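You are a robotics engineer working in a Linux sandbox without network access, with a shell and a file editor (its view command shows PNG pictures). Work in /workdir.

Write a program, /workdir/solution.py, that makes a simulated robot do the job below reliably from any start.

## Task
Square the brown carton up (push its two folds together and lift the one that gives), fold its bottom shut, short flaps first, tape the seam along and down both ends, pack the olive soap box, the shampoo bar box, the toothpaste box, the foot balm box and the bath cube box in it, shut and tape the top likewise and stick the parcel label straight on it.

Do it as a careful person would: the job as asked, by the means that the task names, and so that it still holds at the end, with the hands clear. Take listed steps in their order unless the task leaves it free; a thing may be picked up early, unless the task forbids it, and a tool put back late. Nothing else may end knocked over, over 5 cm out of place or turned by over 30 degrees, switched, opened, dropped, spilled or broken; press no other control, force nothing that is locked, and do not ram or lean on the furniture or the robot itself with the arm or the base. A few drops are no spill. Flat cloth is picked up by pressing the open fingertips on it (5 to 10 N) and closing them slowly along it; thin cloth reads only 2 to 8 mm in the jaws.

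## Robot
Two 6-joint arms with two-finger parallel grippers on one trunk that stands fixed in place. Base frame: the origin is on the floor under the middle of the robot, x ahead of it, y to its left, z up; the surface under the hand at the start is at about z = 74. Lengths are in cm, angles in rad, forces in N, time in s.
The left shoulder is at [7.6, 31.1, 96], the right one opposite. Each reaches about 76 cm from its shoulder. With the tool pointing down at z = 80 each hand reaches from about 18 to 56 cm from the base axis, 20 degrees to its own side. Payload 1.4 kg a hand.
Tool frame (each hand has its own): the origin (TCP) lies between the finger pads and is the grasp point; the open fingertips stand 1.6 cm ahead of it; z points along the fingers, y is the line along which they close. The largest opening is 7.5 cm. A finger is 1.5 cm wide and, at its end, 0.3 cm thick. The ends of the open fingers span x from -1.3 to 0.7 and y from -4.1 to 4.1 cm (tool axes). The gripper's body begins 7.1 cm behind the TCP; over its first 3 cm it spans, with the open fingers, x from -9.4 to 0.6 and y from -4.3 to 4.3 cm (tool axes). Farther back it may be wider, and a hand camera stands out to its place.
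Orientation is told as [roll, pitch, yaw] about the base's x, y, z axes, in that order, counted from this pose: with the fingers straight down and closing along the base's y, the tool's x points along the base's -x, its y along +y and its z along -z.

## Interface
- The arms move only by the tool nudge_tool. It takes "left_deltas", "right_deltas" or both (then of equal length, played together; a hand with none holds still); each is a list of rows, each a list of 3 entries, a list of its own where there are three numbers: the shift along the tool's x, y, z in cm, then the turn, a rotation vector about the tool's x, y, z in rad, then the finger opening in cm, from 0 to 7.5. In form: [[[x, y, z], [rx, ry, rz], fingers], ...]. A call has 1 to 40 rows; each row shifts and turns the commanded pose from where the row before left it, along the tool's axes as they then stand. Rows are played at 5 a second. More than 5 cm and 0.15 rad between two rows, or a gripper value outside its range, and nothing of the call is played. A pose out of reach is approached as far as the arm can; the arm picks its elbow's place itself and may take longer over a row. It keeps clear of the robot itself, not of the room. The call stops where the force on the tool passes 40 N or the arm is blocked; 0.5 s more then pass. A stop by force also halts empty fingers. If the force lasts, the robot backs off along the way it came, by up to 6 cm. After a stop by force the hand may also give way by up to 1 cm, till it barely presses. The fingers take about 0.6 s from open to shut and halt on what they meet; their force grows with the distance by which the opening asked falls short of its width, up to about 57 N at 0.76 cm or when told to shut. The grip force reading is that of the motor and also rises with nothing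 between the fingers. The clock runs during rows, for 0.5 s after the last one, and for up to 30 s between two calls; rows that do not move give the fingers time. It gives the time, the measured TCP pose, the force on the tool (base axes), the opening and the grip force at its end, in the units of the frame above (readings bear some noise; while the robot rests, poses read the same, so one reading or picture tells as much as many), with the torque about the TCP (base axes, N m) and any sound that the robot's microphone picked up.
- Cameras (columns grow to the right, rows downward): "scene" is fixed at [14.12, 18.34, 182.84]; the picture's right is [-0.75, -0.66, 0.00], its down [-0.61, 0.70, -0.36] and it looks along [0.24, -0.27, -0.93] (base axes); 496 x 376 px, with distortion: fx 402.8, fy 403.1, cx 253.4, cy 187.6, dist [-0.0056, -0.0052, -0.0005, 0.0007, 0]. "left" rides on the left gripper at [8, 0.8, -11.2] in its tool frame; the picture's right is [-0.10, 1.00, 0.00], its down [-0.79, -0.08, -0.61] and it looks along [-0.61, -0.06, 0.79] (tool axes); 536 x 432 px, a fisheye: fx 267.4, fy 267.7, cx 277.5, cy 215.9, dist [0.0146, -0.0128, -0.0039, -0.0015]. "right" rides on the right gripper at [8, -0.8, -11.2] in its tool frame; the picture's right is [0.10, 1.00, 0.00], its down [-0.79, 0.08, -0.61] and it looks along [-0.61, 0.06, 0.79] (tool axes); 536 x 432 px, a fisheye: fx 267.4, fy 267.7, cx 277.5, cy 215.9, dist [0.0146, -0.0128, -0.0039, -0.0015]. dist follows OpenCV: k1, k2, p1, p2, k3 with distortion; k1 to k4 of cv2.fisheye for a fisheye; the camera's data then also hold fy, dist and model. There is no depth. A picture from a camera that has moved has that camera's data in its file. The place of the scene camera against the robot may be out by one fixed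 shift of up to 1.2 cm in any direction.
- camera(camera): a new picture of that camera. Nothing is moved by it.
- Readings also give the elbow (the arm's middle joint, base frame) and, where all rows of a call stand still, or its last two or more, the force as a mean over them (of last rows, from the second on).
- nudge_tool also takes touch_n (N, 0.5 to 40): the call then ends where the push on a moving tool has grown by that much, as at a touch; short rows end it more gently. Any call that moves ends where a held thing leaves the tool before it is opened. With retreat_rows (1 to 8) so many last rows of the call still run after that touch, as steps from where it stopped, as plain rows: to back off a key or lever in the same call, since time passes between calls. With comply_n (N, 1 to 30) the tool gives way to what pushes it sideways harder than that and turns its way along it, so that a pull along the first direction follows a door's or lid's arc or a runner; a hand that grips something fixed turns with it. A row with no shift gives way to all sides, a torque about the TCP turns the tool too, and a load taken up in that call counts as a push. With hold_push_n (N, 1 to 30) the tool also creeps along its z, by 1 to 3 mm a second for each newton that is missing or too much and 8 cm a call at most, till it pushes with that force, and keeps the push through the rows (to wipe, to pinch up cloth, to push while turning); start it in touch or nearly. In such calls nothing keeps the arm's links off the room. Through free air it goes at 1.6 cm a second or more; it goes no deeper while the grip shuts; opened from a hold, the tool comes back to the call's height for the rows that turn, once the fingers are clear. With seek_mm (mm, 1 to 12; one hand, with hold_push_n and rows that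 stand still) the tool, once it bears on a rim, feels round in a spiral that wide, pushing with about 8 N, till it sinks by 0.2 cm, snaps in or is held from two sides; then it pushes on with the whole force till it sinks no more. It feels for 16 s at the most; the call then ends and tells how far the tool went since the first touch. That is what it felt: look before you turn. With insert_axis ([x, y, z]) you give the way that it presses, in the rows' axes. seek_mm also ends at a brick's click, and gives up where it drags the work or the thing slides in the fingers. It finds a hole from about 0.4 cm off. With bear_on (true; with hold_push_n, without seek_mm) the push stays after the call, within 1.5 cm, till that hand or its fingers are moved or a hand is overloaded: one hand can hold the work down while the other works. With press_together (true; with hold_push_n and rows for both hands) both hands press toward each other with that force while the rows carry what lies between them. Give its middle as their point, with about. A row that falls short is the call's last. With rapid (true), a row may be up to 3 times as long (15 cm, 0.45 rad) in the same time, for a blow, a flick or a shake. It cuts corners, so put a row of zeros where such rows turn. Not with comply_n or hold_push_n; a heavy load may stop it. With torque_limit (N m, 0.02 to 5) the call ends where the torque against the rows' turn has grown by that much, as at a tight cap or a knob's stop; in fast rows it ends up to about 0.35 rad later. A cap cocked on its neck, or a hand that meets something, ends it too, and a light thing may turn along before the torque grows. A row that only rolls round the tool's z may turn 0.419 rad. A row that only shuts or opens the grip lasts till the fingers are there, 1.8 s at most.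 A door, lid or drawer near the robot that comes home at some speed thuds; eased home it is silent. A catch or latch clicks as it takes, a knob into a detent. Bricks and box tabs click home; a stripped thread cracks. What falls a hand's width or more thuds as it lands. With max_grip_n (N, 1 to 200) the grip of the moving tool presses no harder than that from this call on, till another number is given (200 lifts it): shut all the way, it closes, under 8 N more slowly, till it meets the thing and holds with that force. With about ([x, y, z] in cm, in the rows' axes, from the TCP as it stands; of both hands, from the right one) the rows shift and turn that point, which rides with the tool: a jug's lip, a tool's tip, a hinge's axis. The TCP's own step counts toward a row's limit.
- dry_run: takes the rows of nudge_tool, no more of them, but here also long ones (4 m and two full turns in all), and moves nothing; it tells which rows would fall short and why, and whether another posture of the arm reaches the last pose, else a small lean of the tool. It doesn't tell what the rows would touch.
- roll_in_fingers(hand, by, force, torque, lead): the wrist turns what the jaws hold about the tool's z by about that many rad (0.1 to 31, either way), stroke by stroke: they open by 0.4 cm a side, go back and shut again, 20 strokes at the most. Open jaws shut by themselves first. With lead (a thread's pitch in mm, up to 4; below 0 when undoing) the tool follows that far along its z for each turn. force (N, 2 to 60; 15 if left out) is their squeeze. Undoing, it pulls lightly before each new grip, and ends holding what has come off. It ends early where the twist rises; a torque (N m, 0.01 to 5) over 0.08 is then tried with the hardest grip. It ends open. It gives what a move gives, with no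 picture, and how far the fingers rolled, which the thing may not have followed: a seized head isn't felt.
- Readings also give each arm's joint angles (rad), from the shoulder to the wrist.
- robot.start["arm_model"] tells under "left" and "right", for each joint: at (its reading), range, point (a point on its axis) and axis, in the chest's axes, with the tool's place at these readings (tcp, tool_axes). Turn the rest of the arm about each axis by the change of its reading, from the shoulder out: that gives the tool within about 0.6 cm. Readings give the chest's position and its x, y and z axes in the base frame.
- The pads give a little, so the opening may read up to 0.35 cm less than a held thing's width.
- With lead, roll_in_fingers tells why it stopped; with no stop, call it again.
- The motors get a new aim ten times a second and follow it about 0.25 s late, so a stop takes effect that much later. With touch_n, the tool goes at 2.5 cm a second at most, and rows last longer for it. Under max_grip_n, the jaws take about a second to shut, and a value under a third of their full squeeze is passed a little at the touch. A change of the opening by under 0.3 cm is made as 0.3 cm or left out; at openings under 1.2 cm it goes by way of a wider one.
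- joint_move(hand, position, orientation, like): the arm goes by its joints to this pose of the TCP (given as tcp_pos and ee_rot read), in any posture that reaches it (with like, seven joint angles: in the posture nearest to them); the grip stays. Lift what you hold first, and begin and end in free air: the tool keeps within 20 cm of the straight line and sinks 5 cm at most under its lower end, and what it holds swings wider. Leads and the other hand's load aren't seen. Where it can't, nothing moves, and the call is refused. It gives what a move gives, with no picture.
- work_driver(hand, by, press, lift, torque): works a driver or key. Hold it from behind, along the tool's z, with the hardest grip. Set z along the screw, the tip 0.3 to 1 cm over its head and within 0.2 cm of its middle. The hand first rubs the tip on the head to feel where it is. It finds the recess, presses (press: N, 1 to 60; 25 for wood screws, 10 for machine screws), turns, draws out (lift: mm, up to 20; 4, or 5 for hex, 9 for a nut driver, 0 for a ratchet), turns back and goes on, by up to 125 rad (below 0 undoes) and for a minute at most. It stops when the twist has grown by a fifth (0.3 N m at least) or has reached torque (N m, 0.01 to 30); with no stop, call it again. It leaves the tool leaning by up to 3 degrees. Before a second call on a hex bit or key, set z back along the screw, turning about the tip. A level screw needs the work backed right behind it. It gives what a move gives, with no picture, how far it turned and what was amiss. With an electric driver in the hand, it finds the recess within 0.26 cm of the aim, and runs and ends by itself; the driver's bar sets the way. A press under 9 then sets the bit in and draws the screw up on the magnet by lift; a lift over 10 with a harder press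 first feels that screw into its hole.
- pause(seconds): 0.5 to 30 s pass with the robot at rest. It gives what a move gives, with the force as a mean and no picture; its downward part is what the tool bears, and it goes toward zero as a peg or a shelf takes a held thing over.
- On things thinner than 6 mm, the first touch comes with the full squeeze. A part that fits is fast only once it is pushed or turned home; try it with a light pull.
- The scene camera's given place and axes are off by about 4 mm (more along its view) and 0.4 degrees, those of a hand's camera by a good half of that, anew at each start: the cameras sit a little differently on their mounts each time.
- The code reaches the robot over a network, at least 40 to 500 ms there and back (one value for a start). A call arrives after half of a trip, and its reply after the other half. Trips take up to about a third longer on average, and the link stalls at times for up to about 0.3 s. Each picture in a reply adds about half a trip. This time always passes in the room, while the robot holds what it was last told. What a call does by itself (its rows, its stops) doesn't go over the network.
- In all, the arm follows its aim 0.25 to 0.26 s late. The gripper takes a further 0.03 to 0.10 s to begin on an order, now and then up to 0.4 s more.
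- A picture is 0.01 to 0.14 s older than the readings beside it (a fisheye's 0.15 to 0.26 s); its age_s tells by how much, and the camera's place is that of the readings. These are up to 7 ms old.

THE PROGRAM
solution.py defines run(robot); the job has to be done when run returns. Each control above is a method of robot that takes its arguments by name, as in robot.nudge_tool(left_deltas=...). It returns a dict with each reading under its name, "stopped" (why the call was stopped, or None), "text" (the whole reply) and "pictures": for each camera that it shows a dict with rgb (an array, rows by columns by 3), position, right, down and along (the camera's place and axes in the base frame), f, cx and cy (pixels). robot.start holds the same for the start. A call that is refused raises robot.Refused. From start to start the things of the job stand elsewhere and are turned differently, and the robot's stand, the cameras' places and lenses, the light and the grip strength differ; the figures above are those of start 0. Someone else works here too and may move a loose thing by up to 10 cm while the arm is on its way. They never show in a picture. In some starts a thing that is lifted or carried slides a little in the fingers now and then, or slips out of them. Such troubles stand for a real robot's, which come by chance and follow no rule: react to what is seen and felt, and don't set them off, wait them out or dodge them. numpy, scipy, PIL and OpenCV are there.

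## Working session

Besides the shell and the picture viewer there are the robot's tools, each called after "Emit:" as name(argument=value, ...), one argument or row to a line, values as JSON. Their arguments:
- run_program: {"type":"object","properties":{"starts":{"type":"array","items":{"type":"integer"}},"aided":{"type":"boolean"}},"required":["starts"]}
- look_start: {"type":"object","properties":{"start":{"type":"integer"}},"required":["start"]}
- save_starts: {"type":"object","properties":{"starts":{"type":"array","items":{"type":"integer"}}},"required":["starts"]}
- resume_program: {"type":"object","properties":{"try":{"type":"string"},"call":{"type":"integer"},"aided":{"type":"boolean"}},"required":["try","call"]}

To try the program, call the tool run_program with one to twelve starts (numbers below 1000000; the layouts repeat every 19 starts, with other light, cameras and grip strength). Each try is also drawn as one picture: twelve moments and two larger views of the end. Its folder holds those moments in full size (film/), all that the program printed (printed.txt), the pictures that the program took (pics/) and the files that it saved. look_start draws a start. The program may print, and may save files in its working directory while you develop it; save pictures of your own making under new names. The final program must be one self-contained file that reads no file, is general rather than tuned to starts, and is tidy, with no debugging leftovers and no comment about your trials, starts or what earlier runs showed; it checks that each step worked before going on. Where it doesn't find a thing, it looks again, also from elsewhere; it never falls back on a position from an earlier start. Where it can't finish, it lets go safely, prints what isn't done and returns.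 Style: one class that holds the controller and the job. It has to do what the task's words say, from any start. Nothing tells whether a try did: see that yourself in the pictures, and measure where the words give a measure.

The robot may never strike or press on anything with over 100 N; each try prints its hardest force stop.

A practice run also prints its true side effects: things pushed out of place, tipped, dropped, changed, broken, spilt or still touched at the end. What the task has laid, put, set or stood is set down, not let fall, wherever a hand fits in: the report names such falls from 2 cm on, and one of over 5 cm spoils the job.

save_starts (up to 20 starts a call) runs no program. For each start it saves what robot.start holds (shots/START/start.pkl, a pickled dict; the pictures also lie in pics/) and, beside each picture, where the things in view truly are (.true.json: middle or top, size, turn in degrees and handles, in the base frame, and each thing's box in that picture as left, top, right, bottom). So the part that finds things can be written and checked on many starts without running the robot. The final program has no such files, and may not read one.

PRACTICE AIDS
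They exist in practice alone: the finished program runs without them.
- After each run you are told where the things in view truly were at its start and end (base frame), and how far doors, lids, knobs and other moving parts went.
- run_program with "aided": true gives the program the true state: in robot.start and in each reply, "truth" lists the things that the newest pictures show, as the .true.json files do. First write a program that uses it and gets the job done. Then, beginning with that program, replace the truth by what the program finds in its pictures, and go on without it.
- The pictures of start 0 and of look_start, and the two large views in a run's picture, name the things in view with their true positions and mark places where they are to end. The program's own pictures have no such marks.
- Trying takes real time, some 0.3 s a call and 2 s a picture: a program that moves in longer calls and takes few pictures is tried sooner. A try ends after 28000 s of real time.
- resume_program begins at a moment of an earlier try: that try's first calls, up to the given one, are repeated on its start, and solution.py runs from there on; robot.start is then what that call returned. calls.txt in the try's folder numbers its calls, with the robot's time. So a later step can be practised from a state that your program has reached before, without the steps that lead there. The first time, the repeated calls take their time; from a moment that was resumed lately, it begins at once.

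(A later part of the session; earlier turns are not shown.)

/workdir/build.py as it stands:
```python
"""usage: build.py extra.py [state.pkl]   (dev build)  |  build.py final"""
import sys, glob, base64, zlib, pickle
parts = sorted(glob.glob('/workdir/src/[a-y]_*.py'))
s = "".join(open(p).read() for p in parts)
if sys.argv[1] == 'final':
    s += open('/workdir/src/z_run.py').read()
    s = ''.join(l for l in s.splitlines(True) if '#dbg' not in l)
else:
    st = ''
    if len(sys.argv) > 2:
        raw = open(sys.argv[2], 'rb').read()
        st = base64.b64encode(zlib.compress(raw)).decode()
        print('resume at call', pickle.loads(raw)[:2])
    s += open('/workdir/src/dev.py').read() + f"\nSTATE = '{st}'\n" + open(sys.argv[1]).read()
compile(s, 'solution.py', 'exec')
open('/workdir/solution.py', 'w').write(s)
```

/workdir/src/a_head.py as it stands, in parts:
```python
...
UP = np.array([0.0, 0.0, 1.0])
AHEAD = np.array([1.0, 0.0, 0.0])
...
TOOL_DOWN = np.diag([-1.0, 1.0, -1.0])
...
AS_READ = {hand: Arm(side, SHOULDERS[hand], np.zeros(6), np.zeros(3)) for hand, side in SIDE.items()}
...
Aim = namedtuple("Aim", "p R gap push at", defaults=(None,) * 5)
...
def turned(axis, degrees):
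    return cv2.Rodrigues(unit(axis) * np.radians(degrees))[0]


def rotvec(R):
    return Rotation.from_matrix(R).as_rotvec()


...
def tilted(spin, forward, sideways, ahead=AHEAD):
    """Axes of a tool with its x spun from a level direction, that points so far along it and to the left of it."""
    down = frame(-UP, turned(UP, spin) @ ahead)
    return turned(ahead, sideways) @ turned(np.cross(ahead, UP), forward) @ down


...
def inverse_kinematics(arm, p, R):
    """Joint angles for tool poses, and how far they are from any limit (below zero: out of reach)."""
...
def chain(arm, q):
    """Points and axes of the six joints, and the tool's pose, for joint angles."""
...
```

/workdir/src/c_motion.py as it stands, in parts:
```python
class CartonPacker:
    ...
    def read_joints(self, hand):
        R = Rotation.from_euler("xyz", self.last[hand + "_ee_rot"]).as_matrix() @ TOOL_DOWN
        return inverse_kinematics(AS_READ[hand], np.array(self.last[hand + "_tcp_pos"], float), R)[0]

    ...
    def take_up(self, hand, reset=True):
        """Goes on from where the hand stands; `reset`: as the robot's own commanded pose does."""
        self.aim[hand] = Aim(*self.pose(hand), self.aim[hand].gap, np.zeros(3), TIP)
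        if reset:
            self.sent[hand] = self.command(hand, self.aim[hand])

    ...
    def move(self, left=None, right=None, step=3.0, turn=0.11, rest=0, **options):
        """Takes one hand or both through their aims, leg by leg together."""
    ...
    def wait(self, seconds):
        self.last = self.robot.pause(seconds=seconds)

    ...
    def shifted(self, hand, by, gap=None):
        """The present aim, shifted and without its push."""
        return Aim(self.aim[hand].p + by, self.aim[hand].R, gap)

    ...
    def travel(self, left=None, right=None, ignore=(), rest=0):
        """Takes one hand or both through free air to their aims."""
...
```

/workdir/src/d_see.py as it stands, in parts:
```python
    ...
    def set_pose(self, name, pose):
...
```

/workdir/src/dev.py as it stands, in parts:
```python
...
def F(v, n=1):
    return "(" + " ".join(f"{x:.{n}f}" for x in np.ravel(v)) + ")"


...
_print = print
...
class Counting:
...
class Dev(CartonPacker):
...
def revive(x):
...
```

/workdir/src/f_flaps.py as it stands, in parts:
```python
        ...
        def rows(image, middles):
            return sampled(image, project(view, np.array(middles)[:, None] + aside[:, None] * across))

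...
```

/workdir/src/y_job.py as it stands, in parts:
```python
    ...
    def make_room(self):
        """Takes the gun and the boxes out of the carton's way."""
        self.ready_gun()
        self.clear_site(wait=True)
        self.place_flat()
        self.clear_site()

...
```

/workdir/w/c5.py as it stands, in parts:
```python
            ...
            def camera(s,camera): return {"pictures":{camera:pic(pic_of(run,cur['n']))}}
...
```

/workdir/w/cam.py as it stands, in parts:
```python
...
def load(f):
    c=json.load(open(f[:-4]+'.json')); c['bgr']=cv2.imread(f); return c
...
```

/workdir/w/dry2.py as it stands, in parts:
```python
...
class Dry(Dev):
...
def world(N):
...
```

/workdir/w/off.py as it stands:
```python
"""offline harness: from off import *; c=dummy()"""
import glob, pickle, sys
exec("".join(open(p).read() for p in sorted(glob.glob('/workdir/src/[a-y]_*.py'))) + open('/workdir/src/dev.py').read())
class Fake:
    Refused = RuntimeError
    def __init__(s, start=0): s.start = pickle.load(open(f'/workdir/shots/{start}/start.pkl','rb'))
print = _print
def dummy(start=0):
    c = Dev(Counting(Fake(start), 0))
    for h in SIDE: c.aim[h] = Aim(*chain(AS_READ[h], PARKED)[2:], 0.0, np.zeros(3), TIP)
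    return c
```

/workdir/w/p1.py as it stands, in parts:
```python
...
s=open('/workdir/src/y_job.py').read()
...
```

```bash
cd /workdir && grep -E "calibrate|offsets|STOP|TROUBLE|RESYNC|^==|picked|came|e=\(.*g=|find\[[0-9]+h" runs/089_start317/log.txt | cut -c1-190 | head -100; grep offsets runs/087_start317/log.txt
```

```text
   calibrate left (-0.6 -1.4 0.5 -3.8 -4.2 2.0) (0.91) 509
   calibrate left (-0.1 0.4 0.5 -0.8 -1.5 -0.1) (0.83) 462
   calibrate left (0.3 0.2 -0.2 0.0 0.9 -0.3) (0.88) 447
   calibrate left (0.0 0.0 0.0 0.2 0.0 -0.1) (0.87) 666
   calibrate left (-0.1 0.0 -0.2 -0.0 -0.2 0.1) (0.86) 280
   calibrate left (-0.1 0.1 0.1 -0.0 -0.4 -0.0) (0.91) 418
   calibrate left (0.2 0.1 0.1 0.1 -0.0 -0.3) (0.87) 546
   calibrate left (0.0 0.2 0.1 0.2 0.1 0.3) (0.85) 438
   calibrate left (-0.0 0.1 -0.0 0.0 -0.1 0.3) (0.85) 435
   calibrate left (-0.0 0.2 -0.3 -0.0 -0.3 0.2) (0.83) 603
   calibrate left (0.0 -0.1 0.1 -0.1 -0.3 -0.3) (0.89) 587
   offsets (-1.5 -0.0 -0.7 -1.8 0.0 0.3 -0.4 0.6 0.7 0.2 -1.2 -0.1) misses (1.4 3.8 2.4 1.3 1.1 1.6 1.4 1.8 1.0 2.3 1.7)
   calibrate right (0.3 -0.0 0.2 0.5 3.4 -2.3) (0.95) 566
   calibrate right (-0.1 0.2 -0.1 -0.0 -0.2 0.6) (0.83) 387
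   calibrate right (-0.0 -0.1 -0.1 -0.5 0.5 -0.0) (0.94) 254
   calibrate right (0.3 0.3 -0.0 0.0 0.4 0.3) (0.95) 280
   calibrate right (-0.0 -0.1 0.0 0.1 0.1 -0.5) (0.78) 482
   calibrate right (-0.1 0.1 0.0 0.5 -0.3 -0.2) (0.83) 483
   calibrate right (-0.0 -0.1 -0.2 0.3 0.1 0.4) (0.84) 506
   calibrate right (0.3 -0.1 -0.3 -0.7 0.5 0.3) (0.88) 266
   calibrate right (0.1 0.2 0.3 0.1 0.5 0.3) (0.87) 434
   calibrate right (0.1 0.1 0.0 0.3 -0.4 -0.1) (0.80) 447
   calibrate right (-0.2 0.5 -0.1 0.2 -0.4 -0.0) (0.91) 534
   offsets (-0.1 -1.1 0.1 0.9 -0.9 1.2 0.4 0.5 0.1 0.6 -0.2 0.1) misses (1.7 2.1 2.4 1.4 2.1 1.7 1.6 2.8 2.4 1.6 3.3)
== survey call 50 t=118
   find[52h] gun 0.00/0.88/(-0.2) (55 -52 8) err (1.1 0.4 0.6)
       r: e=(0.0 -0.2 0.2) f=(0.3 0.2 -0.4) g=2.18 
   find[64h] toothpa 0.00/1.00/(-0.3) (44 17 162) err (-0.1 0.5 0.7)
  T66 picked toothpaste box wall=2  ([44.2, -6.5, 74.2], -82.0, 0) 
       l: e=(0.0 0.0 0.2) f=(0.2 -0.0 -1.0) g=3.51 
   find[73h] bath cu 0.00/0.95/(-0.3) (67 2 108) err (0.5 0.4 0.2)
  T75 picked bath cube box wall=2  ([44.2, -6.5, 74.2], -82.0, 0) 
       l: e=(0.7 -0.1 1.4) f=(-0.3 -0.0 -1.7) g=4.51 
   ## STOP[77] stopped in row 19 (left hand): the arm was blocked; the commanded pose is now the measured one in travel<put_aside<fetch
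!! TROUBLE room 77 an arm met something on its way | stopped in row 19 (left hand): the arm was blocked; the commanded pose is now the measured one | travel < put_aside < fetch < clear_site
   find[92h] foot ba 0.76/0.93/(-0.2) (68 -16 37) err (1.3 1.4 1.8)
  T94 picked foot balm box wall=2  ([44.2, -6.5, 74.2], -82.0, 0) 
       r: e=(0.0 -0.0 0.2) f=(0.6 0.2 -0.6) g=5.11 
   find[102h] foot ba 0.78/0.85/(-0.8) (32 12 145) err (0.2 -0.1 0.8)
  T104 picked foot balm box wall=2  ([44.2, -6.5, 74.2], -82.0, 0) 
       l: e=(1.1 0.5 0.5) f=(-0.2 -1.7 -2.9) g=5.18 
!! TROUBLE room 106 the foot balm box has slipped out of the fingers | stopped in row 6 (left hand): the held thing left the tool; the commanded pose is now the measured one | play < play < 
   find[113h] foot ba 0.65/0.98/(-0.5) (36 19 132) err (0.1 0.8 -0.6)
  T115 picked foot balm box wall=2  ([44.2, -6.5, 74.2], -82.0, 0) 
       l: e=(0.0 0.0 0.2) f=(0.4 0.1 -1.3) g=4.96 
       l: e=(-1.2 1.1 0.1) f=(2.0 -1.7 -9.9) g=2.15 r: e=(-0.4 0.0 0.3) f=(0.6 -0.3 -8.4) g=2.07 
       l: e=(0.5 0.4 0.1) f=(1.2 0.8 -7.1) g=2.15 r: e=(0.4 -0.6 0.3) f=(-2.0 2.1 -8.8) g=2.07 
== room call 129 t=312
   ## STOP[142] stopped in row 22 (left hand): the arm was blocked; the commanded pose is now the measured one in travel<park<see_carton
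!! TROUBLE open 142 an arm met something on its way | stopped in row 22 (left hand): the arm was blocked; the commanded pose is now the measured one | travel < park < see_carton < open_carto
       l: e=(0.4 0.8 -0.7) f=(1.2 -2.6 -0.1) g=0.3 
       l: e=(0.4 0.7 -0.4) f=(-0.1 -3.0 0.8) g=0.3 
       l: e=(0.8 0.4 0.9) f=(0.7 -2.8 -1.6) g=0.3 
       l: e=(0.1 0.4 0.0) f=(-0.1 -1.2 -0.5) g=0.26 r: e=(-0.1 -0.1 -0.3) f=(-0.3 -0.2 1.3) g=0.26 
       l: e=(-0.2 0.1 0.0) f=(-0.2 -0.1 -0.4) g=0.26 r: e=(0.5 0.0 -0.3) f=(-0.9 -0.5 1.9) g=0.26 
       l: e=(0.4 0.3 0.1) f=(-1.4 -0.7 0.3) g=0.26 r: e=(0.3 -0.0 -0.1) f=(-0.9 0.1 0.8) g=0.26 
== open call 166 t=417
       l: e=(0.1 1.6 -0.1) f=(-0.5 1.6 -2.3) g=0.0 r: e=(-0.4 -0.9 -0.2) f=(0.3 -2.7 -2.0) g=0.0 
       l: e=(0.3 0.4 0.6) f=(1.3 -3.6 -0.2) g=0.26 r: e=(0.0 -0.2 -0.1) f=(-0.1 0.1 0.6) g=0.26 
       l: e=(0.7 0.3 0.9) f=(0.5 -0.7 -0.6) g=0.26 r: e=(1.1 0.1 0.1) f=(-2.9 1.0 1.2) g=0.26 
       l: e=(0.5 1.1 -0.8) f=(-0.1 -2.4 -15.5) g=0.0 r: e=(-0.4 -0.1 -0.3) f=(0.3 -0.3 -15.7) g=0.0 
== fold1 call 199 t=511
   find[202h] gun 0.00/0.91/(0.4) (54 -52 27) err (0.6 0.3 0.8)
       r: e=(-0.1 -0.2 0.2) f=(0.7 0.3 -0.3) g=2.18 
       l: e=(-0.0 1.4 -0.1) f=(0.3 -1.8 -17.5) g=5.59 
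       l: e=(0.0 1.4 -0.2) f=(1.7 -7.0 -16.5) g=0.0 
== tape1 call 265 t=648
       r: e=(-0.1 -0.1 -0.2) f=(0.1 0.6 -0.2) g=0.0 
       l: e=(0.5 0.9 -0.5) f=(0.1 -1.8 0.3) g=0.0 r: e=(-0.1 -0.2 -0.2) f=(0.2 0.9 -0.4) g=0.0 
       l: e=(0.3 0.6 -0.5) f=(-0.2 -1.5 0.4) g=0.0 r: e=(0.2 0.0 -0.0) f=(-0.8 -1.2 0.8) g=0.0 
       l: e=(0.3 0.6 -0.5) f=(-0.1 -1.5 0.4) g=0.0 r: e=(-0.2 -0.0 -0.0) f=(1.6 1.7 -1.1) g=0.0 
       l: e=(0.5 0.8 -0.1) f=(0.9 -5.0 2.1) g=0.3 
       l: e=(0.1 1.0 -0.6) f=(-0.1 -0.7 0.7) g=0.3 
       l: e=(1.3 0.1 1.2) f=(-1.3 -1.6 -2.0) g=0.3 
== turn call 288 t=712
   find[293h] shampoo 0.00/0.96/(-0.3) (38 36 95) err (-0.3 0.6 0.1)
      came down (1.67 1.38)
  T296 picked shampoo bar box wall=89 bbf=91 fbf=91 ftf=1 lbf=98 rbf=98 ([46.8, 6.0, 79.2], -42.0, 90) 
       l: e=(2.3 1.4 2.4) f=(4.6 0.3 -8.4) g=0.0 
!! TROUBLE p1 303 the shampoo bar box is not in the fingers | None | pick < pack < pack_box < pack_box
   find[309h] shampoo 0.59/0.96/(-0.3) (37 38 102) err (-0.4 0.6 0.2)
      came down (1.68 1.07)
  T312 picked shampoo bar box wall=89 bbf=91 fbf=91 ftf=1 lbf=98 rbf=98 ([46.8, 6.0, 79.2], -42.0, 90) 
       l: e=(2.3 1.5 2.4) f=(3.3 0.4 -6.7) g=0.07 
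!! TROUBLE p1 319 the shampoo bar box is not in the fingers | None | pick < pack < pack_box < pack_box
   find[325h] shampoo 0.59/0.95/(-0.3) (37 39 106) err (-0.4 0.6 0.4)
      came down (1.02 -0.05)
  T328 picked shampoo bar box wall=89 bbf=91 fbf=91 ftf=1 lbf=98 ([46.8, 6.0, 79.2], -42.0, 90) 
       l: e=(0.5 1.2 1.0) f=(6.0 0.9 -7.4) g=5.59 
       l: e=(0.8 1.0 0.7) f=(-0.7 -0.9 -0.9) g=5.59 
== p1 call 344 t=875
   find[349h] foot ba 0.00/1.00/(-0.8) (61 31 92) err (0.4 0.9 1.6)
      came down (1.18 0.15)
  T352 picked foot balm box wall=89 fbf=91 ftf=1 lbf=98 rbf=95 ([46.8, 6.0, 79.2], -42.0, 90) 
       l: e=(0.6 1.2 1.3) f=(2.9 -1.2 -3.8) g=5.0 
       l: e=(0.7 0.6 0.8) f=(0.5 -3.1 -2.9) g=4.92 
== p2 call 368 t=935
   find[373h] olive s 0.00/0.96/(-0.2) (49 34 79) err (-0.2 0.9 0.4)
      came down (1.47 -0.04)
  T376 picked olive soap box wall=89 bbf=90 fbf=91 ftf=1 lbf=97 rbf=94 ([46.9, 6.0, 79.2], -42.0, 90) 
   offsets (-1.6 0.2 -1.0 -1.8 0.0 0.3 -0.5 0.7 1.0 0.1 -1.3 0.3) misses (1.2 2.2 2.0 1.6 1.1 1.4 1.3 1.8 1.1 2.0 1.7)
   offsets (-0.1 -1.1 0.0 0.9 -0.9 1.1 0.4 0.5 0.1 0.6 -0.2 0.1) misses (1.3 2.5 2.5 1.4 2.3 1.7 1.7 2.6 2.4 1.5 3.1)
```

```bash
cd /workdir && ls runs/089_start317 | head -30 | tr '\n' ' '; sed -n '74,80p;140,144p' runs/089_start317/calls.txt | cut -c1-600; grep -l "joint_move" w/*.py | head; grep -h "## STOP" runs/0[78]*/log.txt | sed 's/STOP\[[0-9]*\]//; s/row [0-9]*//' | sort | uniq -c | sort -rn | cut -c1-200
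```

```text
calls.txt cartons.pkl film film.png log.txt looks.pkl pics printed.txt solution.py state_fold1.pkl state_open.pkl state_p1.pkl state_p2.pkl state_room.pkl state_survey.pkl state_tape1.pkl state_turn.pkl 74 168.2 s nudge_tool
75 172.2 s nudge_tool
76 173.7 s nudge_tool
77 178.8 s nudge_tool
78 180.9 s nudge_tool
79 182.6 s nudge_tool
80 184.1 s nudge_tool
140 340.9 s nudge_tool
141 342.4 s nudge_tool
142 348.1 s nudge_tool
143 348.3 s camera
144 358.8 s nudge_tool
      6    ##  stopped in  (left hand): the arm was blocked (hand on something outside); the commanded pose is now the measured one in fold_down<shut_long_flaps<fold_shut
      5    ##  stopped in  (left hand): the arm was blocked; the commanded pose is now the measured one in fold_down<shut_long_flaps<fold_shut
      1    ##  stopped in  (right hand): the held thing left the tool; the commanded pose is now the measured one in pick<put_aside<fetch
      1    ##  stopped in  (right hand): the held thing left the tool; the commanded pose is now the measured one in fetch_label<stick_label<stages
      1    ##  stopped in  (right hand): the force on the tool passed its limit at 42 N (the readings are from after the stop); the commanded pose is now the measured one in lead_by_flaps<swing_round<
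      1    ##  stopped in  (left hand): the held thing left the tool; the commanded pose is now the measured one in tape<tape_shut<stages
      1    ##  stopped in  (left hand): the held thing left the tool; the commanded pose is now the measured one in roll<tape<tape_shut
      1    ##  stopped in  (left hand): the arm was blocked; the commanded pose is now the measured one in travel<put_aside<fetch
      1    ##  stopped in  (left hand): the arm was blocked; the commanded pose is now the measured one in travel<park<see_carton
      1    ##  stopped in  (left hand): the arm was blocked (hand on something outside); the commanded pose is now the measured one in travel<put_aside<fetch
```

```bash
cd /workdir && cat > w/e50.py <<'EOF'

def run(robot):
    _print(robot.start["text"])
    c = Dev(Counting(robot, 0))
    for k in range(3):
        c.wait(0.5); _print(c.last["left_tcp_pos"], c.last["left_ee_rot"], c.last["left_joint angles"])
    robot.camera(camera="scene")
    c.take_up("left"); c.aim["left"] = c.aim["left"]._replace(gap=0.0)
    def err(tag):
        p, R = chain(AS_READ["left"], c.read_joints("left"))[2:]; sp, sR = c.sent["left"]
        _print(tag, F(p - sp, 2), F(np.degrees(rotvec(R @ sR.T)), 1), c.last["stopped"])
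    def tour(tag):
        for p, R in (((38, 30, 100), tilted(180, 20, 0)), ((45, 5, 102), tilted(120, 20, 0)), ((25, 65, 100), tilted(230, 0, 0))):
            c.travel(left=Aim(np.array(p, float), R), rest=2); err(tag)
    c.move(left=c.shifted("left", 10 * UP)); err("up")
    tour("stop")
    for k in range(2):
        p, R = chain(AS_READ["left"], c.read_joints("left"))[2:]
        p = p + [0, 0, 1.0 * k]; R = turned(AHEAD, 2 * k) @ R
        t0 = c.last["time_s"]
        c.last = robot.joint_move(hand="left", position=p.tolist(), orientation=Rotation.from_matrix(R @ TOOL_DOWN.T).as_euler("xyz").tolist(), like=c.last["left_joint angles"])
        if not k: _print(c.last["text"][:300], c.last["time_s"] - t0)
        c.take_up("left"); c.sent["left"] = p, R; err("jm")
        tour("after jm")
EOF
python3 build.py w/e50.py
```

```text
(no output)
```

Emit:
resume_program(
  try="089_start317",
  call=77,
  aided=true,
)

```text
start 317: the program crashed; ended at 190 s after 7 calls; force stops 0; side effects: kit cubes is still touched; picture: runs/090_start317/film.png
truly, at the start (base frame, cm): brown carton middle [44.2, -6.5, 74.2], turned -82.0 degrees; olive soap box middle [48.7, 33.0, 75.5], turned -101.0 degrees; brown carton inside top [39.8, -7.1, 82.3], turned -82.0 degrees; shampoo bar box middle [38.2, 35.6, 75.5], turned -175.0 degrees; toothpaste box middle [44.3, 16.3, 75.5], turned 161.0 degrees; foot balm box middle [66.6, -17.0, 75.8], turned 125.0 degrees; bath cube box middle [66.2, 1.9, 75.6], turned -72.0 degrees; parcel label middle [68.5, -32.9, 81.5], turned -111.0 degrees; brown carton right bottom flap middle [38.5, -27.0, 74.5], turned to -0.0 degrees (shut 90.0, open 0.0); brown carton left bottom flap middle [35.1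, -4.3, 74.8], turned to 0.0 degrees (shut 90.0, open 0.0); brown carton back bottom flap middle [37.6, -23.6, 75.1], turned to 0.0 degrees (shut 90.0, open 0.0); brown carton left wall middle [43.7, -3.0, 74.8], turned to 2.0 degrees (shut 90.0, open 0.0); brown carton front bottom flap middle [35.2, -7.8, 74.2], turned to 0.0 degrees (shut 90.0, open 0.0); blue tape gun middle [54.1, -52.8, 76.9], turned 7.0 degrees; brown carton back wall middle [46.6, -22.3, 75.1], turned to 178.0 degrees (shut 90.0, open 0.0); brown carton left top flap middle [52.4, -1.7, 74.8], turned to 0.0 degrees (shut 90.0, open 0.0)
truly, at the end (base frame, cm): brown carton middle [44.2, -6.5, 74.2], turned -82.0 degrees; olive soap box middle [48.7, 33.0, 75.5], turned -101.0 degrees; brown carton inside top [39.8, -7.1, 82.3], turned -82.0 degrees; shampoo bar box middle [38.2, 35.6, 75.5], turned -175.0 degrees; toothpaste box middle [46.4, 21.5, 75.5], turned 168.0 degrees; foot balm box middle [66.6, -17.0, 75.8], turned 125.0 degrees; bath cube box middle [45.5, 4.5, 98.0], turned -32.0 degrees; parcel label middle [68.5, -32.9, 81.5], turned -111.0 degrees; blue tape gun middle [53.3, -52.5, 76.9], turned 26.0 degrees; brown carton left wall middle [43.7, -3.0, 74.8], turned to 2.0 degrees (shut 90.0, open 0.0); brown carton left top flap middle [52.4, -1.7, 74.8], turned to 0.0 degrees (shut 90.0, open 0.0); brown carton left bottom flap middle [35.1, -4.3, 74.8], turned to 0.0 degrees (shut 90.0, open 0.0); brown carton front top flap middle [53.3, -5.1, 74.2], turned to 0.0 degrees (shut 90.0, open 0.0); label feeder middle [70.9, -33.9, 77.7], turned -111.0 degrees; brown carton front bottom flap middle [35.2, -7.8, 74.2], turned to 0.0 degrees (shut 90.0, open 0.0); brown carton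 right wall middle [47.1, -25.8, 74.5], turned to 2.0 degrees (shut 90.0, open 0.0)
truly, parts that move: brown carton right bottom flap turns from 90 (shut) to 0 (open) degrees: -0 at the start, -0 to -0 on the way, -0 at the end; brown carton left bottom flap turns from 90 (shut) to 0 (open) degrees: 0 at the start, 0 to 0 on the way, 0 at the end; brown carton back bottom flap turns from 90 (shut) to 0 (open) degrees: 0 at the start, 0 to 0 on the way, 0 at the end; brown carton left wall turns from 90 (shut) to 0 (open) degrees: 2 at the start, 2 to 2 on the way, 2 at the end; brown carton front bottom flap turns from 90 (shut) to 0 (open) degrees: 0 at the start, 0 to 0 on the way, 0 at the end; brown carton back wall turns from 90 (shut) to 0 (open) degrees: 178 at the start, 178 to 178 on the way, 178 at the end; brown carton left top flap turns from 90 (shut) to 0 (open) degrees: 0 at the start, 0 to 0 on the way, 0 at the end; brown carton front top flap turns from 90 (shut) to 0 (open) degrees: 0 at the start, 0 to 0 on the way, 0 at the end
time_s: 178.8
left_tcp_pos: [39.81, 45.22, 79.65]
left_ee_rot: [0.012, -0.813, 0.431]
left_ft_force: [-2.7, -1.0, -2.5]
left_moment: [0.05, -0.09, 0.04]
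left_finger_gap: 4.51
left_finger_force: 12.6
left_joint angles: [-0.414, 0.307, 0.0, 2.548, -0.527, 1.593, 0.012]
left_elbow: [15.09, 33.99, 121.2]
right_tcp_pos: [49.46, -57.37, 84.37]
right_ee_rot: [-0.082, -0.344, 0.529]
right_ft_force: [-1.0, 0.7, -0.1]
right_moment: [0.02, -0.01, 0.01]
right_finger_gap: 5.99
right_finger_force: 0.1
right_joint angles: [-0.576, 0.908, 0.0, 1.045, 0.953, 1.304, -1.058]
right_elbow: [25.1, -42.4, 112.21]
left joints allow a turn about the tool's z of: [2.094, -2.094]
chest position: [0.01, 0.0, 96.01]
chest axes: [[1.0, 0.0, 0.0], [0.0, 1.0, 0.0], [0.0, 0.0, 1.0]]
stops so far: 1
stopped in row 19 (left hand): the arm was blocked; the commanded pose is now the measured one
[40.59, 45.54, 80.18] [0.01, -0.834, 0.431] [-0.414, 0.307, 0.0, 2.529, -0.529, 1.595, 0.012]
[40.61, 45.54, 80.19] [0.01, -0.834, 0.431] [-0.414, 0.307, 0.0, 2.527, -0.529, 1.595, 0.012]
[40.62, 45.55, 80.2] [0.01, -0.834, 0.431] [-0.414, 0.307, 0.0, 2.527, -0.529, 1.595, 0.012]
up (-0.00 0.06 -0.09) (-0.1 0.2 0.1) None
stop (-0.10 0.13 0.02) (0.4 -0.3 0.0) None
stop (-0.13 0.35 0.14) (0.2 -0.7 0.3) None
Traceback (most recent call last):
  File "solution.py", line 2858, in run
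    tour("stop")
    ~~~~^^^^^^^^
  File "solution.py", line 2856, in tour
    c.travel(left=Aim(np.array(p, float), R), rest=2); err(tag)
    ~~~~~~~~^^^^^^^^^^^^^^^^^^^^^^^^^^^^^^^^^^^^^^^^^
  File "solution.py", line 930, in travel
    raise Trouble(f"the {hand} arm does not reach far enough")
<run_path>.Trouble: the left arm does not reach far enough
```

```bash
cd /workdir && cat w/dry3.py; cat > w/t73.py <<'EOF'
from dry2 import *
from off import _print
n,name,state,last=pickle.load(open('/workdir/runs/089_start317/state_survey.pkl','rb'))
c=world(13); view=c.view; c.__dict__.update(revive(state)); c.last=last; c.view=view
c.set_pose("bath cube box",(66.7,2.3,108.2))
old=Dry.play
def play(s,rows,o):
    if "left" in rows and len(rows["left"])>15 and s.carrying["left"] and "bath" in s.carrying["left"][0]:
        for a,(p,R) in rows["left"]: _print(F(inverse_kinematics(AS_READ["left"],p,R)[0],2),F(p))
        raise SystemExit
    return old(s,rows,o)
Dry.play=play
c.make_room()
EOF
w/py t73.py
```

```text
"""dry3.py 077_223:p2,077_226:p2 'stage;stage' [-v] : plans from a real state"""
from dry2 import *
from off import _print
def state(a):
    run,name=a.split(':'); run=run.replace('_','_start'); N=int(run.split('start')[1])%19
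    n,name,st,last=pickle.load(open(f'/workdir/runs/{run}/state_{name}.pkl','rb'))
    r=Perfect(N); c=Dry.__new__(Dry); c.robot=Counting(r,n); c.robot.truth=None; r.c=c; c.last=last; c.__dict__.update(sizes=dict(BOXES), creased=True, roller_offset=0.0, parked=dict.fromkeys(SIDE, PARKED)); c.__dict__.update(revive(st)); c.acts=[]
    c.view=developed(r.start['pictures']['scene'],balls_at({})); return c
if __name__=="__main__":
  for a in sys.argv[1].split(','):
    t0=time.time(); c=state(a)
    try:
        for st in sys.argv[2].split(";"): eval("c."+st)
        res="ok"
    except Trouble as e: res="TROUBLE "+st+" "+str(e)+" | "+" < ".join(f.name for f in traceback.extract_tb(e.__traceback__)[::-1][:4])
    _print(a,res,*c.acts,f"cpu={time.time()-t0:.0f}",flush=True)
   (no truth for gun )
(0.27 1.28 0.51 0.56 1.00 -0.47) (67.5 5.4 85.7)
(0.25 1.19 0.58 0.52 1.02 -0.46) (68.4 7.1 88.8)
(0.22 1.10 0.67 0.47 1.05 -0.44) (69.2 9.3 91.6)
(0.18 1.01 0.77 0.41 1.08 -0.41) (69.6 12.0 94.1)
(0.14 0.92 0.88 0.35 1.11 -0.38) (69.8 15.0 96.2)
(0.10 0.83 1.00 0.28 1.15 -0.35) (69.6 18.3 97.9)
(0.05 0.74 1.13 0.21 1.19 -0.32) (68.9 21.7 99.1)
(0.01 0.65 1.27 0.14 1.23 -0.29) (67.9 25.2 99.7)
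(-0.04 0.57 1.40 0.06 1.27 -0.26) (66.5 28.6 99.8)
(-0.09 0.50 1.54 -0.02 1.31 -0.22) (64.8 31.8 99.2)
(-0.13 0.44 1.67 -0.09 1.35 -0.19) (62.8 34.8 98.2)
(-0.18 0.39 1.80 -0.16 1.39 -0.16) (60.6 37.4 96.8)
(-0.22 0.35 1.92 -0.22 1.43 -0.13) (58.2 39.8 95.1)
(-0.26 0.31 2.03 -0.29 1.46 -0.10) (55.7 41.8 93.2)
(-0.30 0.29 2.14 -0.35 1.49 -0.07) (53.0 43.4 91.2)
(-0.33 0.27 2.24 -0.41 1.53 -0.05) (50.2 44.8 89.0)
(-0.37 0.26 2.34 -0.46 1.55 -0.02) (47.4 45.8 86.7)
(-0.40 0.27 2.43 -0.51 1.58 -0.00) (44.6 46.4 84.3)
(-0.42 0.31 2.49 -0.54 1.60 0.01) (42.1 46.5 81.4)
```

```bash
cd /workdir && wc -l src/*.py
```

```text
   295 src/a_head.py
   315 src/b_sight.py
   349 src/c_motion.py
   281 src/d_see.py
   243 src/dev.py
   282 src/e_job.py
   339 src/f_flaps.py
   163 src/g_boxes.py
   186 src/h_clear.py
    96 src/i_gun.py
    95 src/j_label.py
   196 src/y_job.py
     4 src/z_run.py
  2844 total
```

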